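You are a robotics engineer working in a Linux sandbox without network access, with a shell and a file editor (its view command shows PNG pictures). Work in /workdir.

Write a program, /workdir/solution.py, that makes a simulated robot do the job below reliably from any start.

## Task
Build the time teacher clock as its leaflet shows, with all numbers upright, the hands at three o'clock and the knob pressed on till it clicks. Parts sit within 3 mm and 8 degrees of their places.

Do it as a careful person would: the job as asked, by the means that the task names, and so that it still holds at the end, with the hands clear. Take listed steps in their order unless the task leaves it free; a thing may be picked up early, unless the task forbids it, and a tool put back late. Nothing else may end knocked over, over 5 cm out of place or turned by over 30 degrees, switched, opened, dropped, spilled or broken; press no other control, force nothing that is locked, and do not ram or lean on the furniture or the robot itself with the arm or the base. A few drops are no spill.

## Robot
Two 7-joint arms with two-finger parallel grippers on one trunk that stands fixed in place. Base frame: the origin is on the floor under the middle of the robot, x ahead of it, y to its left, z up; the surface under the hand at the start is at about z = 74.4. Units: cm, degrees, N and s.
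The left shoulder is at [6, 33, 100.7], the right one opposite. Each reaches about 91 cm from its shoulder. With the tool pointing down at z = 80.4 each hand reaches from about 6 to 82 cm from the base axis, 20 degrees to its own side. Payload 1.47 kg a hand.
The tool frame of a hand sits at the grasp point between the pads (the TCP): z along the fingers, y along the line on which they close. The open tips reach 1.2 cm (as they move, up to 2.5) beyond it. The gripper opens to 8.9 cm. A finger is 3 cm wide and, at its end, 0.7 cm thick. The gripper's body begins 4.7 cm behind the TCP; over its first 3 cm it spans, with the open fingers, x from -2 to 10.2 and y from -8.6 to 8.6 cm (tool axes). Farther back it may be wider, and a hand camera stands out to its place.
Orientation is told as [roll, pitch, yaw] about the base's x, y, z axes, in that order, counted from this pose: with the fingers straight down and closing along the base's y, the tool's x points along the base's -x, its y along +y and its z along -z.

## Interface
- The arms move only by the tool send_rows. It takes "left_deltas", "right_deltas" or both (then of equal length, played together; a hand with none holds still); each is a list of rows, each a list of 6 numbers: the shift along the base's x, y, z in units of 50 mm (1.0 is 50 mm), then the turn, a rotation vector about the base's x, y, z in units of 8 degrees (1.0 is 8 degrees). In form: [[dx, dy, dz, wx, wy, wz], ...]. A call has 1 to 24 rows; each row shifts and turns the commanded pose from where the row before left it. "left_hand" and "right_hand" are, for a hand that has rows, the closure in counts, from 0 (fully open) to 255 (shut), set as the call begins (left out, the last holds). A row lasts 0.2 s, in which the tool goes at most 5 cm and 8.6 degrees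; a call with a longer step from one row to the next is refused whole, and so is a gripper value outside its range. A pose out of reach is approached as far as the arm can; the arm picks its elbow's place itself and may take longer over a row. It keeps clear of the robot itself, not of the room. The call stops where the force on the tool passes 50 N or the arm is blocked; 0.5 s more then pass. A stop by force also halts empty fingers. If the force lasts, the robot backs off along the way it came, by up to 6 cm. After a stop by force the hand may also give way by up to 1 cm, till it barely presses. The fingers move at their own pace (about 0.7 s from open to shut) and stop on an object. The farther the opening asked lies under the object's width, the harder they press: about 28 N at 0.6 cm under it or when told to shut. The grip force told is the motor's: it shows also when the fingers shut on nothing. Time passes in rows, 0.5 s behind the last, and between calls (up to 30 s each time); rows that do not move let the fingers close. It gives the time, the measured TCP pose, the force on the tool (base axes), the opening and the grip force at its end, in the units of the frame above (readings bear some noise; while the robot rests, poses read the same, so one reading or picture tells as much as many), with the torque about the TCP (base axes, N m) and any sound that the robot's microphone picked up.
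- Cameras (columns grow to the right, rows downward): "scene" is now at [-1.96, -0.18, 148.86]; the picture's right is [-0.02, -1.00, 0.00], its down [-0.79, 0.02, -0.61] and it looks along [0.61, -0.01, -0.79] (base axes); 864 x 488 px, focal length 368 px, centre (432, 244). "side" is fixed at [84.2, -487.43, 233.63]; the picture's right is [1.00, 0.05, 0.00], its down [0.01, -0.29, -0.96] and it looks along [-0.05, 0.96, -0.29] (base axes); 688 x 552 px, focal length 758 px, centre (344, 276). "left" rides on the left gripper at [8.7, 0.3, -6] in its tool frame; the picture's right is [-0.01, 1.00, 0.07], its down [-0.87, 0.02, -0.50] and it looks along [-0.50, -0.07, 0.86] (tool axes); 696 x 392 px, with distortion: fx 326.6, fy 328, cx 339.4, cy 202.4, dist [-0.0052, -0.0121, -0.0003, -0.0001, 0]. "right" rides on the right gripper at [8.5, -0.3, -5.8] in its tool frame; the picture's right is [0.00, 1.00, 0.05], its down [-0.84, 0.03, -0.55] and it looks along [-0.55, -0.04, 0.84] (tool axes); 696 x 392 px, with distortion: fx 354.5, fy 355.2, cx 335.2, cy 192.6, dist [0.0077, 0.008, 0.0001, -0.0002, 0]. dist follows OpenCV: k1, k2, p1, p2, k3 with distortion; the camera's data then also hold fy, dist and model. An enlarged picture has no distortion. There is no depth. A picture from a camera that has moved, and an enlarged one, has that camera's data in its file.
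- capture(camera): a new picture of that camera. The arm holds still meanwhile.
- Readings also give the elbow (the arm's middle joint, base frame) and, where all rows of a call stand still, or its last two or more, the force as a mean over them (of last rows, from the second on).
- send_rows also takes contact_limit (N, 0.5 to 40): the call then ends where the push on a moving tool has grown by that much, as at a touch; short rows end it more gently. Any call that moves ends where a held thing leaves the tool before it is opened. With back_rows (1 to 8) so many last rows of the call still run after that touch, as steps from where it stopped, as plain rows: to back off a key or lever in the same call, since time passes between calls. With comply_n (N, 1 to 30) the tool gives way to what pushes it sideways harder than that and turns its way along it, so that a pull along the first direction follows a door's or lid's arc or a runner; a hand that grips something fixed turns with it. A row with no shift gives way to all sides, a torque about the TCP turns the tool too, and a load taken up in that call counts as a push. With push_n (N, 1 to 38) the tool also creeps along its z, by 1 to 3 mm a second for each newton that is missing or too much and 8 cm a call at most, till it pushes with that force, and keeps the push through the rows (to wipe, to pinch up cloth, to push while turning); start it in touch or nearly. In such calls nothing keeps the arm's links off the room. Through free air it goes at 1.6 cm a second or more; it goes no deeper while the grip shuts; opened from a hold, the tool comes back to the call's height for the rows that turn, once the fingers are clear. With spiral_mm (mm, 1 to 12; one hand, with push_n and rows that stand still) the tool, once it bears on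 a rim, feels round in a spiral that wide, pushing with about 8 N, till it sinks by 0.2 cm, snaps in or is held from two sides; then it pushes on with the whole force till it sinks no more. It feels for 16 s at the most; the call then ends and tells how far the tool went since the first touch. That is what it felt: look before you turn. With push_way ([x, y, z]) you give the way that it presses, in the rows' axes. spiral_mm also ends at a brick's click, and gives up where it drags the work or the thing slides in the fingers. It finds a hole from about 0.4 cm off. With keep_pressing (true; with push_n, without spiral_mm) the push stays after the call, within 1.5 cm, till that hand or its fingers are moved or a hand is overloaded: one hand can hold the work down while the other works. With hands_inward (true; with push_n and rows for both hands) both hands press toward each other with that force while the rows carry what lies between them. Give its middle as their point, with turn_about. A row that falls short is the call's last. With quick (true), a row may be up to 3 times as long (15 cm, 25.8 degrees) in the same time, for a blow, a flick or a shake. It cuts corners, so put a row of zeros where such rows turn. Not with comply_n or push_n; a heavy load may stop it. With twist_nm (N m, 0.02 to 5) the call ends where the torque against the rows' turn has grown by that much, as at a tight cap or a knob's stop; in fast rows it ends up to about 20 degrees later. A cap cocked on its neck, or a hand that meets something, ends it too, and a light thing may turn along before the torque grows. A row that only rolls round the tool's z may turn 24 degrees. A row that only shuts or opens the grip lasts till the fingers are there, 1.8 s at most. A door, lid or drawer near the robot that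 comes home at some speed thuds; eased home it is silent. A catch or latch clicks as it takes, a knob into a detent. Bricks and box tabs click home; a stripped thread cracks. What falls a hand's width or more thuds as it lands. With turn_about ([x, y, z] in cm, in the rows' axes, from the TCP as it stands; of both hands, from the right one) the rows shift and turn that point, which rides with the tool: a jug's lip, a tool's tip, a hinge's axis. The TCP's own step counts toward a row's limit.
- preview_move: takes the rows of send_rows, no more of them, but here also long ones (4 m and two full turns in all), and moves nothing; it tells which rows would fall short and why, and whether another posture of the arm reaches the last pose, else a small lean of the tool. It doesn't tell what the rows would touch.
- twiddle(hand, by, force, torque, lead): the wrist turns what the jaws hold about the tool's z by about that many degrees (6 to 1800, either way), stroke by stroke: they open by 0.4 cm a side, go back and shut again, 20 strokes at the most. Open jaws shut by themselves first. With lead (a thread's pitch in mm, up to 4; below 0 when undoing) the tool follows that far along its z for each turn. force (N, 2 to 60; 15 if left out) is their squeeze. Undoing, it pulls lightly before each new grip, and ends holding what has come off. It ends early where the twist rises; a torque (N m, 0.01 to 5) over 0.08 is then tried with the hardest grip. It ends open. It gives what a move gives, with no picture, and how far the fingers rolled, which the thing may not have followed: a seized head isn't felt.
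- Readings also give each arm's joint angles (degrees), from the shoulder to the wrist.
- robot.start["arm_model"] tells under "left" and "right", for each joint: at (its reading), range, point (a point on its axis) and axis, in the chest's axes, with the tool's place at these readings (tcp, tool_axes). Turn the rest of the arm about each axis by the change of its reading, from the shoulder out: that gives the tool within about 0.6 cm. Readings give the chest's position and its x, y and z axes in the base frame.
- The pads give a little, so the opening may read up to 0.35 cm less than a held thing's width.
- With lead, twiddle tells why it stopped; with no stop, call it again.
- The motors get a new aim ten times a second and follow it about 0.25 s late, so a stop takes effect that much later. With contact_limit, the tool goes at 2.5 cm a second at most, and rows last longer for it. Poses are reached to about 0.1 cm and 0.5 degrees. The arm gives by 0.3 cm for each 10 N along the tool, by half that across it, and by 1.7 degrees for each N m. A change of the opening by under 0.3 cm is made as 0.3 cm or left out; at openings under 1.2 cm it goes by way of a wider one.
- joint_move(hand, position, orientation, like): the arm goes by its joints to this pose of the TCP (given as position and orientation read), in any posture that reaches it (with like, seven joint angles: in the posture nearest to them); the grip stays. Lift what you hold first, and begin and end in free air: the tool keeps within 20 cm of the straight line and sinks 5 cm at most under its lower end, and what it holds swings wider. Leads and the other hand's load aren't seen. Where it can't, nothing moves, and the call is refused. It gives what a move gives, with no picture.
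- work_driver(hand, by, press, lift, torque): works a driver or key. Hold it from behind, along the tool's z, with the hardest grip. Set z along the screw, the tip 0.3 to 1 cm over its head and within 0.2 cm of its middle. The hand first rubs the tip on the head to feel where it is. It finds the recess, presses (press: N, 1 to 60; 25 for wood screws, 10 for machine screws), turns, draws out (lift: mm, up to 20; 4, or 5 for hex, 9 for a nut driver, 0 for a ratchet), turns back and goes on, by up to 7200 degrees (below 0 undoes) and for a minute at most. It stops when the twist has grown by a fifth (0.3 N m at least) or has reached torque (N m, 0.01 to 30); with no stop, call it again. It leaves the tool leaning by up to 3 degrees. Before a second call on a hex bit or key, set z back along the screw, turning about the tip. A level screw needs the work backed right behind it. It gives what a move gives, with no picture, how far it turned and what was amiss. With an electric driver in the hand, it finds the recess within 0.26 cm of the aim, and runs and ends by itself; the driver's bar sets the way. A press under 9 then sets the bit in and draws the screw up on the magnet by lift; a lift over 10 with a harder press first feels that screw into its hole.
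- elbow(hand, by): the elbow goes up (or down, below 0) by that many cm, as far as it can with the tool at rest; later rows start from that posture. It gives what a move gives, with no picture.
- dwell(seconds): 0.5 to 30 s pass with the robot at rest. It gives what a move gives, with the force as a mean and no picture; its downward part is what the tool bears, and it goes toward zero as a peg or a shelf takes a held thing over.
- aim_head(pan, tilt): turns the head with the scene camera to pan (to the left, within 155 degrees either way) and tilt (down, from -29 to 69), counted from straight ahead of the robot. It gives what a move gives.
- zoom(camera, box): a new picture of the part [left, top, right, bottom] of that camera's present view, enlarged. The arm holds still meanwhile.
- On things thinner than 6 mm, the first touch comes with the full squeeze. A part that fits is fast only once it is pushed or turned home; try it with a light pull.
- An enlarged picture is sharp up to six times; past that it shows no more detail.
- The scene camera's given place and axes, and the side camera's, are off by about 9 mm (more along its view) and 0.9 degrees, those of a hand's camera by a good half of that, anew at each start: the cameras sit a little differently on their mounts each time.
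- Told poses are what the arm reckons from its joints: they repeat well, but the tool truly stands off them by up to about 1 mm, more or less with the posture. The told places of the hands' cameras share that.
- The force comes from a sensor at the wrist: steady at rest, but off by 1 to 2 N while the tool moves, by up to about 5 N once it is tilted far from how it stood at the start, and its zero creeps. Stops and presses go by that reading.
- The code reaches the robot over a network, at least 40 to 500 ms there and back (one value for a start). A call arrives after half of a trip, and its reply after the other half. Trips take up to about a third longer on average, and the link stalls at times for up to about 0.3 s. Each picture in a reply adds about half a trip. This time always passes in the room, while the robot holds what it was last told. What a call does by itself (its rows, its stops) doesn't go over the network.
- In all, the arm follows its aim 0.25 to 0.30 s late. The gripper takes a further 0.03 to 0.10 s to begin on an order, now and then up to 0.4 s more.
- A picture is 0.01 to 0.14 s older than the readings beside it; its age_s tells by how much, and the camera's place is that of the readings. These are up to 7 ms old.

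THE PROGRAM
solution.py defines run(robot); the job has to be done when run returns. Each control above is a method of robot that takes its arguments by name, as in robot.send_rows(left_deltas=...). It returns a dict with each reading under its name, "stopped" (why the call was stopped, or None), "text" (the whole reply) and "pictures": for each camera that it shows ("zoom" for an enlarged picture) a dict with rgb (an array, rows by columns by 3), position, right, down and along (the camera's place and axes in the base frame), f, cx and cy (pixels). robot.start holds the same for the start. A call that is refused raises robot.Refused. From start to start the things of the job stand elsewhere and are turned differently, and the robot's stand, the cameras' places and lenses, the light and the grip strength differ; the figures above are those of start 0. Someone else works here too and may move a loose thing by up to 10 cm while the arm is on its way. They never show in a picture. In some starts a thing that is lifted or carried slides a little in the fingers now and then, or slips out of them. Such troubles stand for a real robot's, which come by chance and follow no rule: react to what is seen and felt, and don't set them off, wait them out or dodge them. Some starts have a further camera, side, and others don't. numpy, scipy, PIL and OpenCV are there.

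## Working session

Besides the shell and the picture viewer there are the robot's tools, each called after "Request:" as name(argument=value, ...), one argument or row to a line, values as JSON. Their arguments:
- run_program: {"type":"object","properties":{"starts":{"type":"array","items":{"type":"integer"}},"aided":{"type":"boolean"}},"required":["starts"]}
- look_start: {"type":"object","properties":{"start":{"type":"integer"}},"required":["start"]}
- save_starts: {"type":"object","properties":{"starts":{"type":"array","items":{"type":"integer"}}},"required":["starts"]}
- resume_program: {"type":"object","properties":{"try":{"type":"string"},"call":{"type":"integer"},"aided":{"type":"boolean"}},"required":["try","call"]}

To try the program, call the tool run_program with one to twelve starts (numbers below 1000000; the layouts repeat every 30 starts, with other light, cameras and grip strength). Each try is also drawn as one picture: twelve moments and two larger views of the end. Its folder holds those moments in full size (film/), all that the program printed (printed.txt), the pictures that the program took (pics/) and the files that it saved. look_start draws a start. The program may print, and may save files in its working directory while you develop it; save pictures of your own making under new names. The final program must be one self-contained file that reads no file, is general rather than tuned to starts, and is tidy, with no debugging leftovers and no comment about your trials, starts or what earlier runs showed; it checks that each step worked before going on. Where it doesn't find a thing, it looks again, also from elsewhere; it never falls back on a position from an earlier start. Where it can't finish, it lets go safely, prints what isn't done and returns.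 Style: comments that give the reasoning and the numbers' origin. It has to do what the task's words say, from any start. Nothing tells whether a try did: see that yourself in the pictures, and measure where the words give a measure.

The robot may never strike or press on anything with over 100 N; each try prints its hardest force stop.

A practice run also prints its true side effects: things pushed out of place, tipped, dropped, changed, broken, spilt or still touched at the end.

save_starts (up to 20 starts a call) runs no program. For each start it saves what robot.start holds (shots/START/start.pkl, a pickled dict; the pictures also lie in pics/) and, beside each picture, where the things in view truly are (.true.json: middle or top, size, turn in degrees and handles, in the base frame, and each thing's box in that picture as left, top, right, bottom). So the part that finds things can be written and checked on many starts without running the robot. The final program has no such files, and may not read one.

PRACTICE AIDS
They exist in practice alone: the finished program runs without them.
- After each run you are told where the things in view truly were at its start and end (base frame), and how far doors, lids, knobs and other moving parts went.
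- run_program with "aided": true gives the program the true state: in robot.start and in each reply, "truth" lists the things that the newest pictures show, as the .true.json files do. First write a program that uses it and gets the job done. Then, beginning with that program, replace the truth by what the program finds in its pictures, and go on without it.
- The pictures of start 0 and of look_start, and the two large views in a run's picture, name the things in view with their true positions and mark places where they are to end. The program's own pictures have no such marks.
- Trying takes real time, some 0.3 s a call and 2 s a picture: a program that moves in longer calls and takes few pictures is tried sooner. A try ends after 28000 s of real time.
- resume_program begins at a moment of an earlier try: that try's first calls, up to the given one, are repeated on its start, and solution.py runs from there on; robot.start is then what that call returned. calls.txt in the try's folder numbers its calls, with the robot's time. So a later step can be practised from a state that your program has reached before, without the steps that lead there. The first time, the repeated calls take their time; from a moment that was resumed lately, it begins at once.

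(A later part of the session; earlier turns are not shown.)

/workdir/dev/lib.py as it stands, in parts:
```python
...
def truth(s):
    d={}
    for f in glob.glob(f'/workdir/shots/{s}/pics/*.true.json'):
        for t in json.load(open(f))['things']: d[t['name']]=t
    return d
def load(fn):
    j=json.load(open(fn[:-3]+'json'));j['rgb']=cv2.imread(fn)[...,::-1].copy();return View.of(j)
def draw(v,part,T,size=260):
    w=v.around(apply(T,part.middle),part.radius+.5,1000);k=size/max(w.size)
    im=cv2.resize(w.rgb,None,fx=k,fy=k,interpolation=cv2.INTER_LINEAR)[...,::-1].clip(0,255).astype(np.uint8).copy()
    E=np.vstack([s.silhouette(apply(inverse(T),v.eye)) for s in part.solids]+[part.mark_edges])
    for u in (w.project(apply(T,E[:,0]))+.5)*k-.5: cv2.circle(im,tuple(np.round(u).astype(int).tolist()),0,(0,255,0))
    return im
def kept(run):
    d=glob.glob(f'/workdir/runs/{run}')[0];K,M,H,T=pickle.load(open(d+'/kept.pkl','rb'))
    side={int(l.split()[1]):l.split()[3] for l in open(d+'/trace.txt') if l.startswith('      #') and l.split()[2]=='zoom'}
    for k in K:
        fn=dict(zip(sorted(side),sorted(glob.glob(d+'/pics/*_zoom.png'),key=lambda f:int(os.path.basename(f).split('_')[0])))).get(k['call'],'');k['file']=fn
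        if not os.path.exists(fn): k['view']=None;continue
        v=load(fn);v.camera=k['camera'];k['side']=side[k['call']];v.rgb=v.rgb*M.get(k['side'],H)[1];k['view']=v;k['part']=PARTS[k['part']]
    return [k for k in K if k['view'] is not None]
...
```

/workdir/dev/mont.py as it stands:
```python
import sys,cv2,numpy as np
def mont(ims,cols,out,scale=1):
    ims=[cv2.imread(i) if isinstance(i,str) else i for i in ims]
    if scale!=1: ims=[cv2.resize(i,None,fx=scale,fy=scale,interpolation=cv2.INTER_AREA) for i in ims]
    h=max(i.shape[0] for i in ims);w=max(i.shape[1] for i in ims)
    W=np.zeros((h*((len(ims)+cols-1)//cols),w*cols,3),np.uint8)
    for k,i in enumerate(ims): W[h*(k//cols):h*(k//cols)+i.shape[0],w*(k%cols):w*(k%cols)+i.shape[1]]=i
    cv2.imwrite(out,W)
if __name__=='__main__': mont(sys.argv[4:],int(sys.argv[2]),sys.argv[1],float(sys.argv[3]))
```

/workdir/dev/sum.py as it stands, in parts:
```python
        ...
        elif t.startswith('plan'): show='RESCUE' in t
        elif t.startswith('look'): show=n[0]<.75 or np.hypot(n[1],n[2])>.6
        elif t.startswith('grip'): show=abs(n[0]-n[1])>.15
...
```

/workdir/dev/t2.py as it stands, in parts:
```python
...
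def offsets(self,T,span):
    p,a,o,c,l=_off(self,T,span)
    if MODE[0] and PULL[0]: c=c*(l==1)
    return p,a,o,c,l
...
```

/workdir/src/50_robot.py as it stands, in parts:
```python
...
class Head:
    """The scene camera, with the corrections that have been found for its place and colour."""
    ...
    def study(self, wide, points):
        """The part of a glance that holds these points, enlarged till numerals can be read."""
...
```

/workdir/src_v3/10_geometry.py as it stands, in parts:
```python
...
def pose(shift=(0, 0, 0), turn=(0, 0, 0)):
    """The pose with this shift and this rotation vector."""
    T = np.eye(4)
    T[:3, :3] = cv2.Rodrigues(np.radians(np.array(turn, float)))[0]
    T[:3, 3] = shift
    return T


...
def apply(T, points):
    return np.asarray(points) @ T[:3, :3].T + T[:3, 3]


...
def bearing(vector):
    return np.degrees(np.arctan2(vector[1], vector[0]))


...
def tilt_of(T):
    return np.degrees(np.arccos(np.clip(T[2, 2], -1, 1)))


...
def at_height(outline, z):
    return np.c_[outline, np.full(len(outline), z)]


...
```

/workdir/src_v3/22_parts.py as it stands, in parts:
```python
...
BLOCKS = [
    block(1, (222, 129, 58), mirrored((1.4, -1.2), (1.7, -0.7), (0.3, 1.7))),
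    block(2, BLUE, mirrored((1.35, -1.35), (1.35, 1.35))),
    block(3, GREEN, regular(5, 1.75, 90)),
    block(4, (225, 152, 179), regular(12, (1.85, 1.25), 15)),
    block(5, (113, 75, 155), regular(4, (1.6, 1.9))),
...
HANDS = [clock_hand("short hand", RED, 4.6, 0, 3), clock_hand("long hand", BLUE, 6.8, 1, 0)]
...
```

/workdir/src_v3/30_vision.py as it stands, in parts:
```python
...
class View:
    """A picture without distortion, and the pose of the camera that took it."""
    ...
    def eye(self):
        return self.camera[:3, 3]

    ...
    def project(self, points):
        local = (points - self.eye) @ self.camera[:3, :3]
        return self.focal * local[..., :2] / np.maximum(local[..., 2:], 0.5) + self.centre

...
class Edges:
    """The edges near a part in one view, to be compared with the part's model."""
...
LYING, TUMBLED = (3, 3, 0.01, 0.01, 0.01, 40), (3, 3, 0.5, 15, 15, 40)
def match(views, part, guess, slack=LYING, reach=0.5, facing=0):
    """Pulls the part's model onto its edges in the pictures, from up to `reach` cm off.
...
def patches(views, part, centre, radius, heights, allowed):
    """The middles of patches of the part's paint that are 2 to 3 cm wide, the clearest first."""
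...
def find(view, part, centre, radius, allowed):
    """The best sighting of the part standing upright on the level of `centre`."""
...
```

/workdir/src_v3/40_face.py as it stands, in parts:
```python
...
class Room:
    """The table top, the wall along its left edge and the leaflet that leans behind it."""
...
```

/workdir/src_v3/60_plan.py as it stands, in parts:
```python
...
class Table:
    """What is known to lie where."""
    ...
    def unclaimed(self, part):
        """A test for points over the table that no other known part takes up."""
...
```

```bash
cd /workdir && sed -i "s/        elif t.startswith('look'): show/        elif t.startswith('lookout'): show=n[-1]<20\n        elif t.startswith('look'): show/" dev/sum.py && python3 dev/sum.py '019*'
```

```text
== 019_start3
#58 : survey 9 [73.1 27.6 73.5] 142 .17
#71 : examine 9 [61.7 -57.4 75.5] .0 False
#84 : examine 9 [71.5 27. 75.5] .3 (([73.16, 28.51, 74.62]), 80, -150)
#97 : examine 9 [34. . 74.5] .82 (([45.4 , -3.91, 73.39]), 1, -178)
#109 1: TROUBLE the left arm did not arrive (stopped in row 2 (left hand): the held thing left the tool; the commanded pose is now the measured one)
#126 1: survey 9 [59.4 -58.6 73.5] -96 .07
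#139 1: examine 1 [50.9 -56.8 75.5] .0 False
#151 1: examine 1 [48.1 -56.6 75.5] .0 False
#179 1: examine 9 [61.7 -57.4 75.5] .0 False
#192 1: examine 9 [44.7 17.6 75.5] .22 (([46.85, 17.06, 75.2]), 109, -152)
#205 1: examine 9 [70. . 74.5] .23 (([77.54, -1.46, 75.51]), 107, -112)
#218 1: confirm 9 .37 [-.09 -.37 2.35]
#218 1: examine 9 [70. -18. 74.5] .23 (([69.14, -9.27, 73.63]), 54, 49)
#231 1: examine 9 [88. -18. 74.5] .23 (([79.85, -5.39, 78.86]), 97, -52)
#245 1: examine 9 [52. . 74.5] .24 (([59.65, 7.13, 76.44]), 144, 121)
#257 1: confirm 9 .29 [-.07 .09 .23]
#257 1: examine 9 [70. 18. 74.5] .32 (([71.42, 12.36, 75.55]), 175, -111)
#271 1: examine 9 [52. -18. 74.5] .33 (([47.19, -6.41, 76.25]), 20, -164)
#303 3: sunk [.06 -.07 .4 -. . -.05] .3
#304 3: rubbed [.11 -.1 -.17 -. . .05] [-1.5, -2.9, 6.3]
#323 4: sunk [.04 -.05 .57 .11 .28 .14] -.1
#324 4: rubbed [.02 -.06 -.04 -.02 .22 .04] [-1.0, 1.9, 4.1]
#339 5: jaws .61 [. .01 -.25 -. -. .]
#363 6: confirm 6 .77 [.05 .01 3.79]
#392 8: jaws .73 [-. . -.28 -. -. .]
#398 9: plan right lean 0 cost .22 [49. -.] ('RESCUE', '9', 5)
#403 9: look .01 [-.62 .31 -12.83]
#403 9: TROUBLE the 9 is not where it was
#419 9: survey 9 [75.5 -4.2 73.5] 39 .16
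#432 9: examine 9 [50.9 -56.8 75.5] .0 False
#445 9: examine 9 [54.7 -57.2 75.5] .0 False
#459 9: examine 9 [52. . 74.5] .83 (([45.3 , -3.9 , 73.39]), 4, -175)
#501 heard: thud', 'stopped (left hand): the held thing left the tool; the commanded pose is now the measured one']
#501 10: TROUBLE the left arm was stopped (left hand): the held thing left the tool; the commanded pose is now the measured one
#517 10: survey 10 [65.7 -5.8 73.5] -39 .27
#530 10: examine 10 [63.3 28.4 75.5] .44 (([62.63, 26.85, 74.61]), 88, 44)
#530 10: plan left lean -15 cost .48 [64. 28.] ('RESCUE', '10', 19)
#535 10: look .01 [.03 -.01 1.45]
#535 10: TROUBLE the 10 is not where it was
#551 10: survey 10 [65.7 -5.8 73.5] -39 .28
#563 10: examine 10 [61.5 27.4 75.5] .89 (([61.17, 28.43, 74.68]), 90, -137)
#563 10: plan left lean -15 cost .48 [61. 28.] ('RESCUE', '10', 21)
#591 10: face 8 [-.08 -.1 -. .31]
#591 10: examine 10 [61. 27. 75.] .87 (([61.04, 27.65, 73.47]), 2, 176)
#617 11: grip 1.6 2.4 .1
#621 11: look .9 [4.44 -3.15 5.87]
#669 12: sunk [.03 .01 .34 -.36 .25 .17] -1.0
#670 12: rubbed [.03 .02 -.18 -.1 .17 .14] [-6.0, -2.5, 5.1]
#728 centr: jaws .75 [-.13 -. -.22 . 1.9 .]
#737 centr: knob [.01 -.04 .1 -.09 .05 -.4]
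#739 centr: press 20 [-. -.03 -.05 -.44 -.55 -.4] [-5.0, 1.8, 18.0] snap
== 019_start6
#121 4: jaws .38 [-. -.01 -. .01 -. -.]
#186 8: grip 2.2 3.05 .1
#190 8: look .91 [-8.65 -1.82 4.25]
#201 8: jaws .5 [-. -.01 -. . -. .]
#220 9: sunk [.01 .03 .51 -.12 .08 -.35] .1
#221 9: rubbed [.06 .03 -.04 .1 .01 -.35] [-2.1, -.6, 5.3]
#336 centr: jaws .42 [-. -. -.1 -. . -.]
#345 centr: knob [.05 .03 .04 . . .1]
#347 centr: press 20 [.05 .05 -.08 -.3 -.5 .1] [-4.0, 3.1, 18.4] snap
#352 centr: confirm long hand .46 [-.13 -.02 .57]
== 019_start11
#68 1: sunk [.01 .2 .68 .23 -.03 .34] -.9
#69 1: rubbed [.03 .1 .19 .13 -.06 .33] [-.4, -2.3, .3]
#88 2: sunk [.02 -.11 .48 .05 -.3 .01] -.1
#89 2: rubbed [.05 -.06 -.04 -.03 -.19 .09] [-3.9, -1.2, 5.7]
#98 3: look .69 [-.14 . .55]
#107 3: sunk [.05 .04 .48 -.09 -.04 .16] -.8
#108 3: rubbed [.08 .01 -.06 -.09 -.04 .26] [-2.6, -.8, 4.6]
#222 10: look .71 [.23 -.03 1.51]
#232 10: sunk [-.03 .14 .56 -.03 -.21 -.25] -1.1
#233 10: rubbed [-.05 .08 -.08 -.06 -.4 -.25] [1.2, -2.4, 1.6]
#293 short: jaws .54 [-. -.01 -.05 . . 1.14]
#332 centr: jaws .43 [-. -.01 -.16 -. . -.]
#342 centr: knob [.07 -. .15 -.1 -.17 -.]
#344 centr: press 20 [.08 .05 .06 .13 -.77 .] [-5.7, -2.4, 18.6] snap
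#349 centr: confirm long hand .52 [-.12 .02 .41]
== 019_start14
#73 1: jaws .82 [. .01 -.18 . -. .]
#75 1: sunk [-.02 -.03 .42 .22 .06 .21] .2
#76 1: rubbed [.03 .04 -.13 .21 -.22 .18] [-5.0, -4.0, 6.7]
#126 4: jaws .44 [-. .01 . -. -.01 -.]
#179 7: jaws .76 [-. -. -.28 . -. .]
#196 8: jaws .58 [-. . -.39 -. -. .]
#297 short: jaws .72 [-. -.01 -. -. -. -7.18]
#304 short: confirm short hand .93 [-.12 .03 -8.46]
#304 short: SWING short hand
#372 centr: knob [.04 -.03 .09 -.27 .07 .]
#374 centr: press 20 [.04 -.04 -.03 -.59 -.57 -.] [-5.6, 2.5, 18.7] snap
#379 centr: confirm long hand .45 [-.11 -.06 -1.13]
== 019_start16
#102 3: grip 2.39 3.17 .0
#106 3: look .81 [-1.71 -6.59 19.96]
#206 8: jaws .54 [-. -. . . -. .]
#278 12: sunk [-.08 -.07 .58 -.13 -.01 -.33] .1
#279 12: rubbed [-.07 -.07 -.07 .31 -.11 -.33] [-1.7, 5.6, 6.6]
#344 centr: knob [.08 .03 .12 -. .1 .1]
#346 centr: press 20 [.04 .05 -.04 .3 -.4 .1] [-3.1, -2.6, 18.1] snap
== 019_start17
#73 1: sunk [.06 .02 .53 .03 .09 -.06] .0
#74 1: rubbed [.09 .05 -.02 .03 .09 -.06] [-2.6, -1.3, 5.5]
#107 3: grip 2.32 3.17 .2
#111 3: look .96 [-5.97 -2.45 3.24]
#140 4: jaws .38 [-. .04 .02 -.01 -.01 .]
#222 9: look .74 [.03 -.01 -.15]
#231 9: sunk [.06 .05 .61 -.19 -.04 -.21] .5
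#232 9: rubbed [.06 -.05 .02 -.23 .16 -.21] [-3.6, 1.3, 7.6]
#340 centr: jaws .47 [-. -.01 .11 -. . -.]
#362 centr: knob [.04 -.07 .09 .2 -.3 .1]
#364 centr: press 20 [.03 -.06 -.06 -.1 -.8 .1] [-5.0, 2.8, 17.8] snap
#369 centr: confirm long hand .54 [-.11 -.04 -.05]
== 019_start18
#71 1: sunk [.04 .04 .55 .04 -.23 -.06] -.2
#72 1: rubbed [.05 .03 -.08 -.18 -.27 -.06] [-.5, -2.0, 3.5]
#161 6: sunk [.07 . .59 -.01 .1 .23] -.4
#162 6: rubbed [.05 .01 .03 . . .13] [-4.0, -3.4, 5.7]
#226 10: look .64 [.13 .08 -.45]
#276 12: look .9 [-.61 -8.3 -7.23]
#347 centr: jaws .57 [-. . -.2 -. . -.]
#356 centr: knob [.04 .01 .15 -.3 -.1 .1]
#357 centr: press 12 [.12 .1 .03 -.1 -.4 .1] [-4.0, -2.7, 11.3] snap
== 019_start19
#73 1: jaws .8 [. .02 -.28 -.01 . -.]
#129 4: jaws .51 [-. -.02 .01 . -.01 -.]
#202 8: jaws .67 [. .01 -.2 . -.01 .01]
#291 short: jaws .6 [-. -.01 .06 . -. 6.45]
#311 long : jaws .5 [-. -.01 . . -. .31]
#318 long : confirm long hand .56 [.88 -.19 1.04]
#340 centr: TROUBLE the right arm was stopped (right hand): the held thing left the tool; the commanded pose is now the measured one
#343 centr: confirm long hand .81 [-.42 .09 2.8]
#355 centr: examine long hand [66.3 4.5 78.3] .95 (([66.26, 4.39, 77.86]), 8, 79)
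#355 centr: confirm short hand .78 [.19 .07 -.74]
#355 centr: confirm 12 .81 [.18 .22 -.44]
#355 centr: confirm 11 .8 [.15 .14 -.17]
#355 centr: confirm 10 .71 [.1 .23 .56]
#355 centr: confirm 9 .81 [.12 .18 -.54]
#355 centr: confirm 5 .82 [.21 .06 .37]
#355 centr: confirm 4 .73 [.23 .14 .08]
#355 centr: confirm 3 .79 [.17 .14 .11]
#355 centr: confirm 2 .83 [.23 .15 .01]
#355 centr: confirm 1 .8 [.11 .17 -.96]
#373 centr: survey centre knob [76.1 -18.7 74.7] 23 .4
#385 centr: face 28 [.34 .13 .08 -.24]
#385 centr: examine centre knob [75.2 -18.4 76.7] .56 (([76.45, -18.8 , 75.07]), 16, 75)
#385 long : plan left lean 0 cost .39 [61. 27.] ('RESCUE', 'long hand', 8)
#393 long : grip 2.28 2.43 27.9
#412 long : examine long hand [61. 27. 75.5] .87 (([61.09, 26.99, 75.67]), 176, 62)
#412 long : plan left lean -15 cost .47 [61. 27.] ('RESCUE', 'long hand', 107)
#438 long : examine long hand [61. 27. 81.1] .93 (([60.15, 22.61, 74.9]), 3, 24)
#445 long : touch -.5
#451 long : jaws .38 [-. -.01 -.13 -. -. .34]
#458 long : confirm long hand .72 [.38 -.04 .33]
#470 centr: plan right lean 15 cost .09 [73. -21.] ('RESCUE', 'centre knob', 2)
#475 centr: look .41 [.14 . -13.67]
#478 centr: grip 1.88 2.41 27.9
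#496 centr: examine centre knob [73. -21. 75.7] .75 (([72.92, -22.15, 75.77]), 85, 150)
#496 centr: plan right lean -15 cost .51 [70. -21.] ('RESCUE', 'centre knob', 16)
#500 centr: look .69 [-.05 -.12 -3.]
#524 centr: examine centre knob [70. -21. 76.8] .79 (([70.31, -21.08, 74.56]), 2, 86)
#535 centr: jaws .43 [-. -.01 -.01 . . -.]
#545 centr: knob [.04 -.01 .06 .36 -.02 .1]
#547 centr: press 20 [.05 . -.07 -.01 -.58 .2] [-4.1, 2.4, 18.9] snap
#552 centr: confirm long hand .86 [.27 .09 .95]
```

```bash
cd /workdir && grep -n "long hand" runs/019_start19/trace.txt | head; awk '/# 298 /{p=1} /# 334 /{p=0} p' runs/019_start19/trace.txt | cut -c1-210; cd dev; cat > t1.py <<'E'
from lib import *
K=[k for k in kept('019_start19') if k['part'] is HANDS[1] and k['tag']!='exam']
mont([draw(k['view'],k['part'],k['pose'],380) for k in K[:16]],4,'/workdir/pics/a.png')
print([(k['call'],k['tag'],k['side']) for k in K])
print(truth(19)['long clock hand'])
E
python3 t1.py
```

```text
87: survey long hand [43.5 12.9 74.7] 60 0.95
462:long hand
492:  confirm long hand 0.56 [ 0.88 -0.19  1.04]
506:  confirm long hand 0.86 [0.12 0.01 1.38]
526:  confirm long hand 0.81 [-0.42  0.09  2.8 ]
540:  confirm long hand 0.85 [0.16 0.02 1.28]
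541:  examine long hand [66.3  4.5 78.3] 0.95 (array([66.26,  4.39, 77.86]), 8, 79)
589:long hand
590:  plan left lean 0 cost 0.39 [61. 27.] ('RESCUE', 'long hand', 8)
621:  confirm long hand 0.0 [0. 0. 0.]
      # 298 zoom left
  face 51 [0.04 0.01 0.01 0.01]
  confirm short hand 0.71 [ 0.08 -0.04  0.24]
long hand
  plan left lean 0 cost 0.45  
      # 299 join l 0 {} t 425.8 [43.47, 12.9, 83.9] [0.1, -0.1, 150.6] q [ 30   3  -2 136   0  40  -1] el [ 12  30 130] F [0.2, 0.2, 0.2] gap 3.0 0.1 
      # 300 send l 1 {'left_hand': 158} t 426.6 [43.46, 12.95, 83.86] [0.1, -0.1, 150.6] q [ 30   3  -2 136   0  40  -1] el [ 12  30 130] F [0.2, 0.5, -0.1] gap 3.4 0.1 
      # 301 dwell 
      # 302 zoom left
  look 0.93 [-0.17 -0.21  0.3 ]
      # 303 send l 1 {} t 428.6 [43.35, 12.69, 80.93] [-0.2, 0.0, 150.6] q [ 30   7  -2 138   0  35  -1] el [ 14  29 129] F [-0.3, 0.0, -0.1] gap 3.4 0.1 
      # 304 send l 1 {'contact_limit': 5} t 430.4 [43.27, 12.72, 77.93] [-0.2, 0.0, 150.7] q [ 30  11  -1 138   0  30  -1] el [ 16  28 128] F [0.4, -0.1, 0.0] gap 3.4 0.1 
      # 305 send l 15 {'contact_limit': 3} t 433.1 [43.33, 12.72, 77.2] [-0.1, 0.1, 150.7] q [ 30  13  -1 138   0  29  -1] el [ 16  27 128] F [0.3, 0.3, 0.3] gap 3.4 0.0 ["stopped in row 10 (left hand): the for
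  touch -0.27
      # 306 send l 1 {} t 433.9 [43.3, 12.73, 77.47] [-0.2, 0.1, 150.7] q [ 30  12  -1 139   0  29  -1] el [ 16  28 128] F [0.0, 0.4, -0.2] gap 3.4 0.2 
      # 307 send l 1 {'left_hand': 209} t 435.1 [43.3, 12.74, 77.47] [-0.2, 0.1, 150.7] q [ 30  12  -1 139   0  29  -1] el [ 16  28 128] F [0.0, 0.6, -0.4] gap 2.41 21.9 
  grip 2.41 2.4 21.9
      # 308 send l 3 {} t 436.2 [43.22, 12.75, 83.83] [-0.2, 0.0, 150.7] q [ 30   3  -1 137   0  40  -1] el [ 12  30 130] F [-0.6, 0.0, -0.4] gap 2.41 22.2 
      # 309 join l 0 {} t 438.5 [66.22, 4.38, 83.85] [0.0, 0.1, 167.7] q [26 47  0 70  0 63 13] el [ 28  22 117] F [0.1, 0.4, 0.4] gap 2.41 21.9 
      # 310 dwell 
      # 311 zoom left
  lookout [ 0. -0.] 45
  face 46 [-0.02 -0.   -0.01  0.01]
  jaws 0.5 [-0.   -0.01  0.    0.   -0.    0.31]
      # 312 send l 1 {'contact_limit': 6} t 440.9 [66.13, 4.38, 83.13] [0.0, 0.1, 167.7] q [26 47  0 71  0 62 13] el [ 29  22 117] F [0.3, -0.1, -0.3] gap 2.41 21.7 
      # 313 send l 24 {'contact_limit': 6} t 446.3 [66.16, 4.36, 80.44] [0.0, 0.2, 167.7] q [26 49  0 72  0 59 13] el [ 29  22 116] F [0.1, -0.1, 2.3] gap 2.41 22.1 
      # 314 send l 1 {'contact_limit': 6} t 447.1 [66.16, 4.36, 80.44] [0.0, 0.1, 167.7] q [26 49  0 72  0 59 13] el [ 29  22 116] F [-0.9, 0.5, 4.2] gap 2.41 22.1 
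  sunk [ 0.   -0.04 -0.01 -0.02 -0.1   0.28] -0.3
      # 315 send l 1 {'left_hand': 169} t 448.1 [66.17, 4.41, 80.15] [0.0, 0.1, 167.7] q [26 49  0 72  0 59 13] el [ 29  22 116] F [0.3, 0.2, 0.0] gap 3.0 0.1 
      # 316 send l 2 {} t 449.1 [66.09, 4.42, 84.82] [0.0, 0.1, 167.7] q [26 46  0 70  0 64 13] el [ 28  22 117] F [0.4, 0.3, 0.0] gap 3.0 0.1 
      # 317 dwell 
      # 318 zoom left
  face 51 [ 0.    0.    0.01 -0.  ]
  confirm long hand 0.56 [ 0.88 -0.19  1.04]
      # 319 join l 0 {} t 451.9 [63.8, 5.17, 89.8] [-0.1, -4.7, 154.5] q [24 42  2 66 -2 76  1] el [ 27  23 119] F [0.0, 0.2, -0.2] gap 3.0 0.0 
      # 320 send l 1 {'left_hand': 83} t 453.1 [63.78, 5.14, 89.81] [0.2, -5.1, 154.5] q [24 43  2 65 -1 77  1] el [ 28  23 119] F [0.3, 0.1, 0.2] gap 6.01 0.2 
      # 321 dwell 
      # 322 zoom left
      # 323 join l 0 {} t 456.6 [59.34, 0.93, 88.75] [0.2, 35.2, -175.1] q [ 38  21  -4 112 -50  27  81] el [ 18  24 126] F [0.0, -0.3, -0.5] gap 6.01 0.0 
      # 324 send l 1 {'left_hand': 83} t 457.4 [59.38, 0.93, 88.73] [0.1, 35.2, -175.1] q [ 38  21  -4 112 -50  27  81] el [ 18  24 126] F [0.0, -0.6, -0.2] gap 6.01 0.1 
      # 325 dwell 
      # 326 zoom left
      # 327 join l 0 {} t 463.9 [66.69, 4.79, 89.84] [0.1, -5.1, 4.7] q [  26   40    0   72   -3   63 -148] el [ 27  23 120] F [-0.2, 0.2, 0.5] gap 6.01 0.1 
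      # 328 send l 1 {'left_hand': 83} t 464.7 [66.69, 4.8, 89.85] [0.1, -5.1, 4.8] q [  26   40    0   72   -3   63 -148] el [ 27  23 120] F [-0.1, 0.1, 0.5] gap 6.01 0.1 
      # 329 dwell 
      # 330 zoom left
  face 43 [-0.   -0.01  0.    0.  ]
  confirm long hand 0.86 [0.12 0.01 1.38]
centre knob
  plan right lean 8 cost 0.42  
      # 331 join l 0 {} t 468.6 [35.98, 31.01, 121.69] [-0.2, 0.0, 39.9] q [   4  -26    0  100    0  106 -136] el [ -2  34 129] F [0.9, 0.0, 0.5] gap 6.01 0.2 
      # 332 join r 0 {} t 470.5 [64.71, -39.81, 84.32] [-0.1, 8.0, -69.7] q [ -10   34    1   91    7   60 -123] el [ 26 -36 122] F [-0.1, -0.4, 0.5] gap 3.8 0.1 
      # 333 send r 1 {'right_hand': 158} t 471.5 [64.72, -39.83, 84.35] [-0.1, 8.0, -69.7] q [ -10   34    1   91    7   60 -123] el [ 26 -36 122] F [0.1, -0.4, 0.3] gap 3.4 0.0 
[(302, 'pick', 'left'), (311, 'jaws', 'left'), (318, 'home', 'left'), (330, 'home', 'left'), (343, 'home', 'scene'), (355, 'home', 'left'), (355, 'found', 'left'), (390, 'pick', 'left'), (412, 'home', 'left'), (412, 'found', 'left'), (416, 'pick', 'left'), (438, 'home', 'left'), (438, 'found', 'left'), (442, 'pick', 'left'), (451, 'jaws', 'left'), (458, 'home', 'left'), (470, 'home', 'left'), (552, 'home', 'scene')]
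{'name': 'long clock hand', 'centre': [40.9, 14.1, 75.2], 'size': [2.4, 8.0, 1.0], 'yaw': 61.0, 'tilt': 0, 'foot_top_z': [74.7, 75.7], 'box': [296, 36, 341, 111]}
```

View /workdir/pics/a.png

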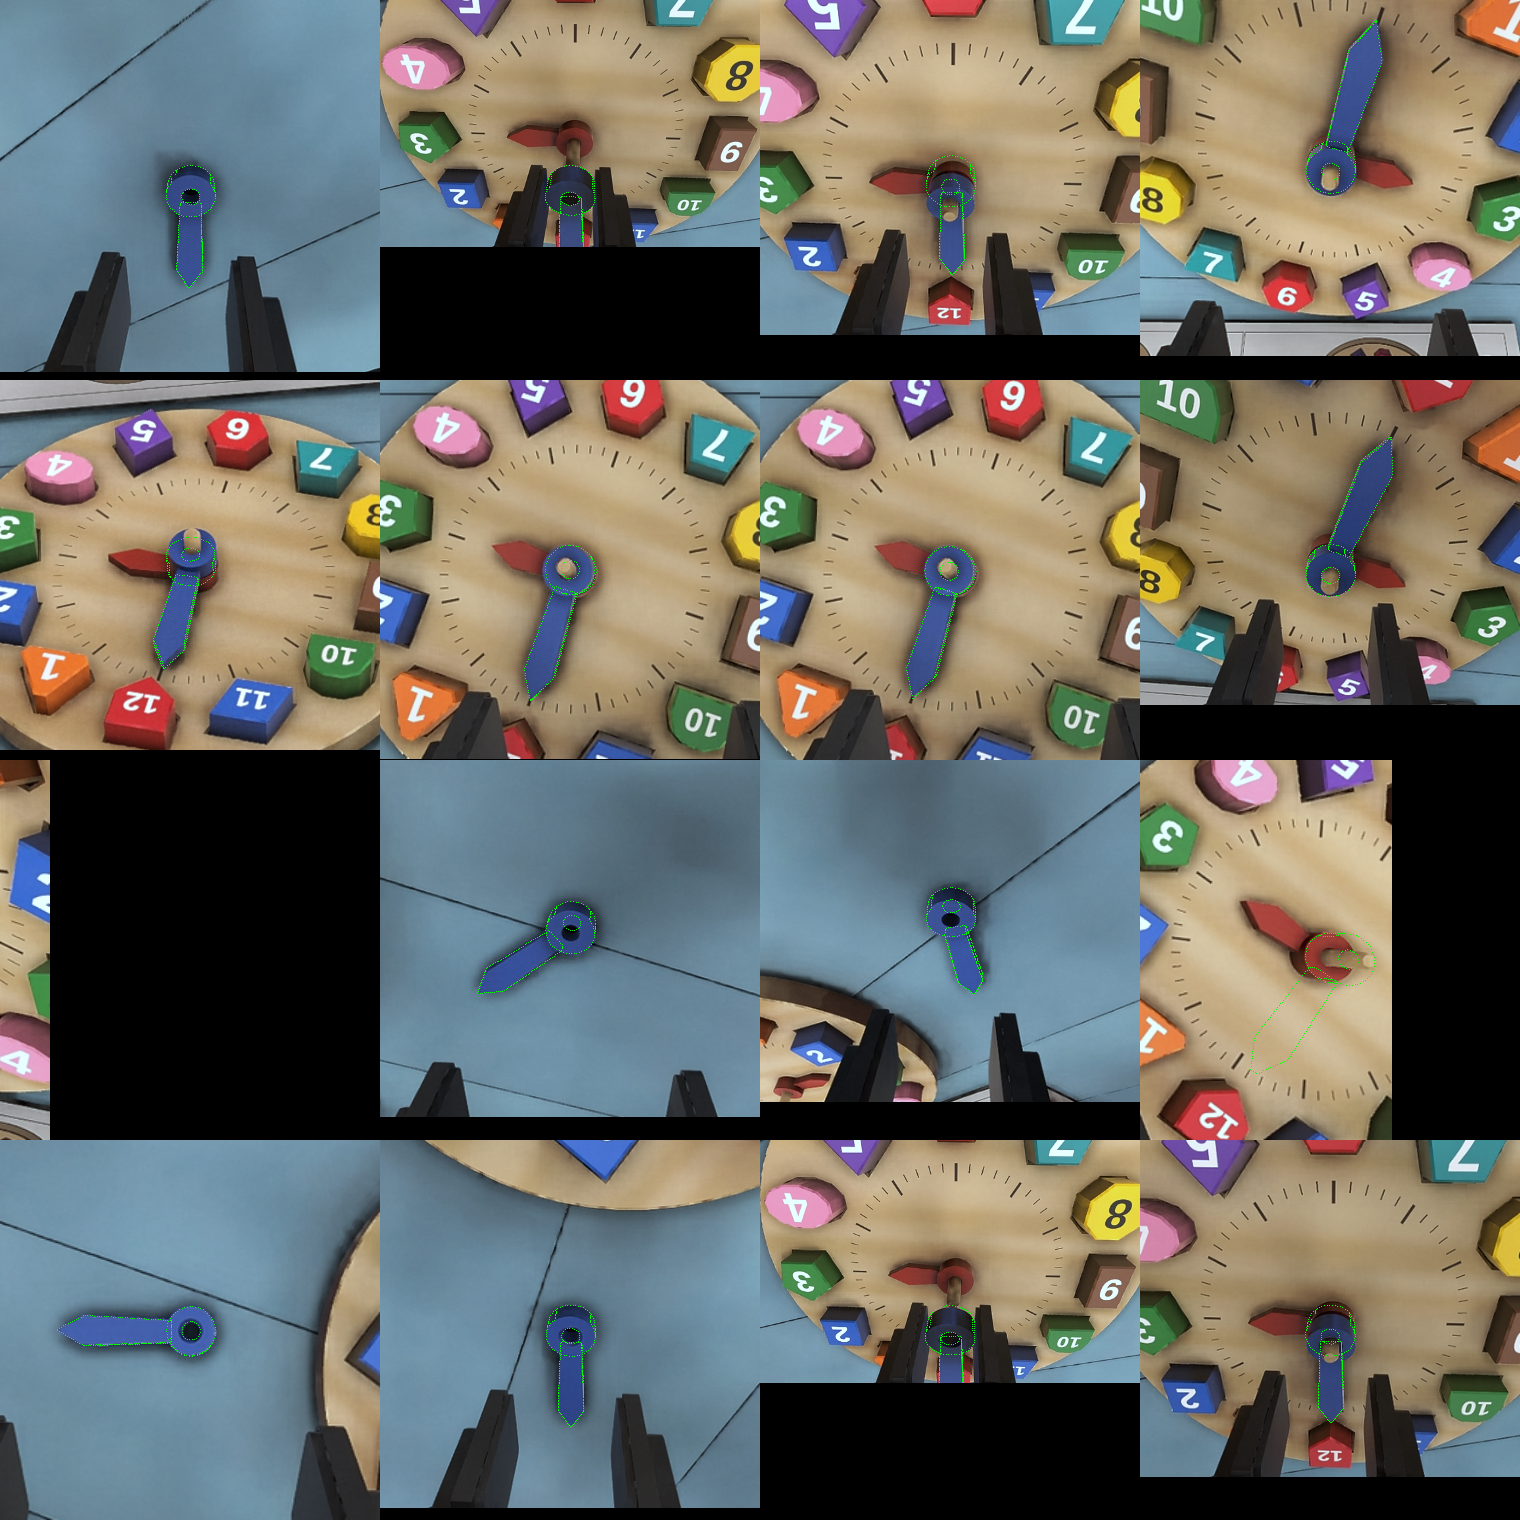

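```bash
cd /workdir; grep -h -A0 "confirm long hand" runs/01[89]*/trace.txt | awk '{printf "%s %s %s %s %s %s| ", $4,$5,$6,$7,$8,$9} NR%4==0{print ""}'; cd dev; cat > t1.py <<'E'
from lib import *
K=kept('019_start19')
part=HANDS[1]
M=pickle.load(open('/workdir/runs/019_start19/kept.pkl','rb'));z=M[3][0]['z'];print(z)
for call in (412,438):
    f=[k for k in K if k['tag']=='found' and k['call']==call][0]
    views=[k['view'] for k in K if k['tag']=='exam' and call-14<k['call']<=call]
    y=bearing(f['pose'][:,1])-90
    base=pose((*f['pose'][:2,3],z),(0,0,y))
    down=base@pose((0,1.2,0),(-5.1,0,0))@pose((0,-1.2,1),(0,180,0))
    for name,T in (('up',base),('down',down)):
        for sl in (LYING,(3,3,.1,.3,.3,40),TUMBLED):
            s=match(views,part,T,sl)
            res=[]
            for v in views:
                e=Edges(v,part,apply(s.pose,part.middle),.3);_,_,off,clear,layer=e.offsets(s.pose,.3*e.scale)
                res.append(np.average(np.minimum(abs(off/e.scale),.2)[layer==0],weights=clear[layer==0]))
            print(call,name,round(s.score,2),round(s.pose[2,3]-T[2,3],2),round(tilt_of(s.pose)),np.round(res,3),[round(match([v],part,s.pose).score,2) for v in views])
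E
python3 t1.py
```

```text
0.93 [-0.01 -0.02 0.78]  |      | 0.57 [-0.18 0.04 -0.5 ] |      | 
0.95 [ 0.02 -0.03 -0.51] |      | 0.52 [-0.17 -0.1 -0.03]  |      | 
0.94 [-0.01 0.03 -0.06]  |      | 0.5 [-0.16 0.04 0.19]  |      | 
0.96 [-0.01 0. 1.28]  |      | 0.54 [-0.14 -0.01 1.75]  |      | 
0.97 [-0.01 0.02 -0.71]  |      | 0.53 [-0.19 -0.09 0.5 ] |      | 
0.97 [ 0.01 0.01 -0.09] |      | 0.59 [-0.12 0.1 -0.54]  |      | 
0.97 [-0.02 -0.02 0.2 ] |      | 0.51 [-0.13 -0.06 0.57]  |      | 
0.98 [0.01 0.01 0.3 ] |      | 0.54 [-0.17 -0.06 0.88]  |      | 
0.95 [ 0. -0.03 0.95] |      | 0.89 [0. 0.03 0.2 ] |      | 
0.97 [-0.05 -0.01 0.17]  |      | 0.47 [-0.19 -0.08 1.03]  |      | 
0.74 [-0.09 0.01 0.15]  |      | 0.97 [-0.01 -0.02 1.41]  |      | 
0.52 [-0.12 0.02 0.41]  |      | 0.92 [-0.04 -0.01 -0.2 ] |      | 
0.45 [-0.11 -0.06 -1.13]  |      | 0.72 [-0.03 0. -1.72]  |      | 
0.98 [ 0.02 -0. -0.09] |      | 0.67 [ 0.01 0.05 -0.25] |      | 
0.88 [-0.01 -0.05 0.64]  |      | 0.54 [-0.11 -0.04 -0.05]  |      | 
0.91 [-0. -0.01 0.31]  |      | 0.78 [ 0.02 0.05 -0.68] |      | 
0.56 [ 0.88 -0.19 1.04] |      | 0.86 [0.12 0.01 1.38]  |      | 
0.81 [-0.42 0.09 2.8 ] |      | 0.85 [0.16 0.02 1.28]  |      | 
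0.0 [0. 0. 0.]  |      | 0.0 [0. 0. 0.]  |      | 
0.72 [ 0.38 -0.04 0.33] |      | 0.86 [0.05 0.03 0.53]  |      | 
0.86 [0.27 0.09 0.95]  |      | 0.96 [ 0. 0.01 -0.06] |      | 
0.67 [-0.12 0.09 -0.76]  |      | 0.94 [-0.01 -0.02 0.62]  |      | 
0.46 [-0.13 -0.02 0.57]  |      | 0.77 [-0.12 0.05 -0.4 ] | 74.72349244013233
412 up 0.86 0.0 0 [0.051 0.027 0.046] [np.float64(0.86), np.float64(0.96), np.float64(0.75)]
412 up 0.86 0.01 0 [0.049 0.027 0.046] [np.float64(0.86), np.float64(0.96), np.float64(0.78)]
412 up 0.87 -0.02 1 [0.048 0.028 0.047] [np.float64(0.86), np.float64(0.96), np.float64(0.77)]
412 down 0.86 -0.01 175 [0.056 0.023 0.061] [np.float64(0.86), np.float64(1.0), np.float64(0.74)]
412 down 0.86 -0.11 175 [0.05  0.023 0.055] [np.float64(0.87), np.float64(1.0), np.float64(0.75)]
412 down 0.87 -0.16 176 [0.047 0.023 0.054] [np.float64(0.87), np.float64(1.0), np.float64(0.75)]
438 up 0.92 0.01 0 [0.042 0.063 0.024] [np.float64(0.97), np.float64(0.86), np.float64(1.0)]
438 up 0.95 0.13 0 [0.036 0.053 0.02 ] [np.float64(0.98), np.float64(0.87), np.float64(1.0)]
438 up 0.93 0.18 3 [0.03  0.064 0.021] [np.float64(0.98), np.float64(0.78), np.float64(1.0)]
438 down 0.92 -0.0 175 [0.034 0.046 0.02 ] [np.float64(0.98), np.float64(0.8), np.float64(1.0)]
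438 down 0.93 -0.04 175 [0.033 0.044 0.021] [np.float64(0.98), np.float64(0.79), np.float64(1.0)]
438 down 0.93 -0.08 175 [0.027 0.048 0.021] [np.float64(0.98), np.float64(0.8), np.float64(1.0)]
```

```bash
cd /workdir/dev && cat > t4.py <<'E'
from lib import *
K=kept('019_start3')
ims=[draw(k['view'],k['part'],k['pose'],300) for k in K if k['tag']=='found' or k['tag']=='pick' and k['call'] in (403,535)]
print([(k['call'],k['tag']) for k in K if k['tag']=='found' or k['tag']=='pick' and k['call'] in (403,535)])
mont(ims,4,'/workdir/pics/a.png')
print(sorted(os.listdir('/workdir/runs/019_start3/pics'))[:70:2])
E
python3 t4.py; ls /workdir/dev
```

```text
[(97, 'found'), (271, 'found'), (403, 'pick'), (459, 'found'), (530, 'found'), (535, 'pick'), (563, 'found'), (591, 'found')]
['000_left.json', '000_right.json', '000_scene.json', '005_scene.json', '006_zoom.json', '010_zoom.json', '013_zoom.json', '017_zoom.json', '021_zoom.json', '025_zoom.json', '028_zoom.json', '033_zoom.json', '037_zoom.json', '041_zoom.json', '044_zoom.json', '048_zoom.json', '051_zoom.json', '054_scene.json', '055_zoom.json', '056_scene.json', '057_zoom.json', '058_zoom.json', '059_zoom.json', '060_zoom.json', '061_zoom.json', '062_zoom.json', '063_zoom.json', '064_zoom.json', '065_zoom.json', '066_zoom.json', '067_zoom.json', '068_zoom.json', '074_zoom.json', '081_zoom.json', '085_zoom.json']
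base0.py
debug_tail.py
lib.py
m0.py
m1.py
m2.py
m3.py
m4.py
mont.py
p0.py
pic.py
show.py
stitch.py
sum.py
t1.py
t2.py
t3.py
t4.py
t_close.py
t_col.py
t_col2.py
t_jaw.py
t_plan.py
t_sv.py
t_tmp.py
x1.py
```

View /workdir/pics/a.png

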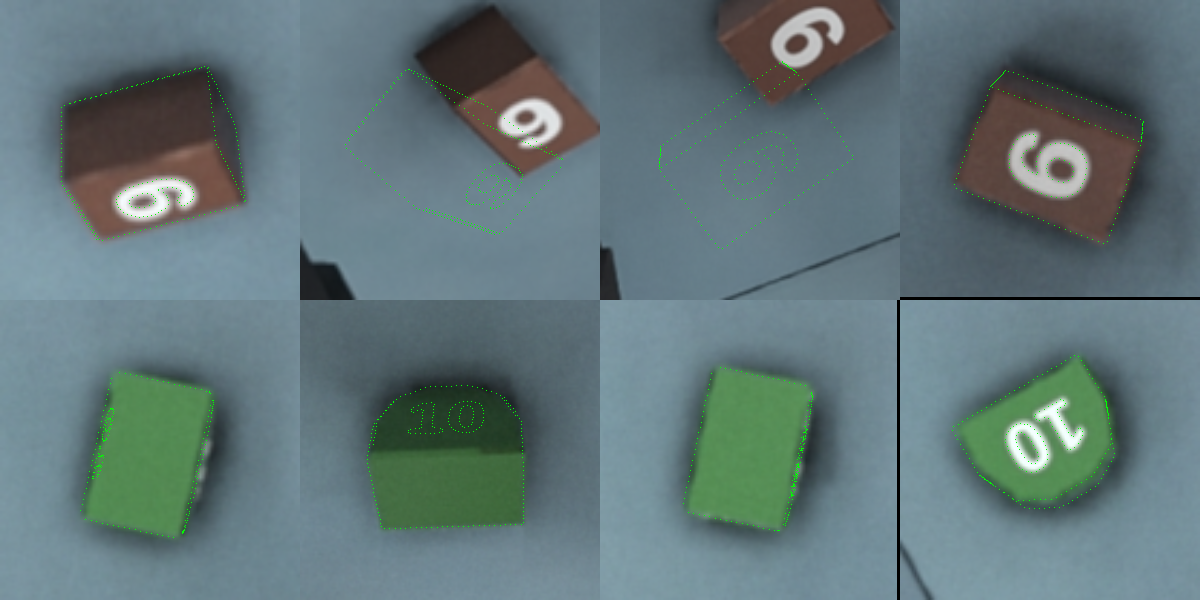

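```bash
cd /workdir/dev && cat >> lib.py <<'E'
def surveys(run):
    """stitched table views of a run, with its Table"""
    d=glob.glob(f'/workdir/runs/{run}')[0];K,M,H,T=pickle.load(open(d+'/kept.pkl','rb'))
    files=sorted(glob.glob(d+'/pics/*_zoom.png')+glob.glob(d+'/pics/*_scene.png'),key=lambda f:int(os.path.basename(f).split('_')[0]))
    room=Room.__new__(Room);room.__dict__=T[0]
    for i,f in enumerate(files):
        if 'scene' in f and len(files)>i+5 and all('zoom' in g and load(g).eye[2]>140 for g in files[i+1:i+6]):
            it=iter(files[i+1:])
            class L:
                def zoom(s,*a): return load(next(it))
            h=Head(L());h.mount,h.gains=H;w=load(f);w=View(w.rgb*h.gains,w.focal,w.centre,w.camera@h.mount)
            yield h.study(w,at_height(room.top,room.z)),Table(room,T[1])
E
cat > t4.py <<'E'
from lib import *
v,t=next(surveys('019_start3'));room=t.room
part=BLOCKS[8]
P=patches([v],part,np.r_[room.top.mean(0),room.z],70,[1.1],t.unclaimed(part))
print(np.round(P,1).tolist())
im=v.rgb[...,::-1].clip(0,255).astype(np.uint8).copy()
for i,p in enumerate(P): cv2.circle(im,tuple(v.project(p).astype(int).tolist()),40,(0,255,0),3)
cv2.polylines(im,[v.project(at_height(room.top,room.z)).astype(np.int32)],True,(0,0,255),2)
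cv2.imwrite('/workdir/pics/a.png',cv2.resize(im,None,fx=1300/im.shape[1],fy=1300/im.shape[1],interpolation=cv2.INTER_AREA))
print(find(v,part,np.r_[45.4,-3.8,room.z],3,t.unclaimed(part)).score)
print({t['tilt'] for s in range(20) for t in truth(s).values()})
E
python3 t4.py
```

```text
[[72.7, 27.4, 74.6], [54.9, -57.2, 74.6], [51.5, -56.8, 74.6], [48.3, -56.6, 74.6], [59.5, -31.6, 74.6], [74.5, 28.4, 74.6], [79.9, 34.6, 74.6], [46.9, 18.2, 74.6], [78.1, -0.2, 74.6]]
0.9083192164083298
{0}
```

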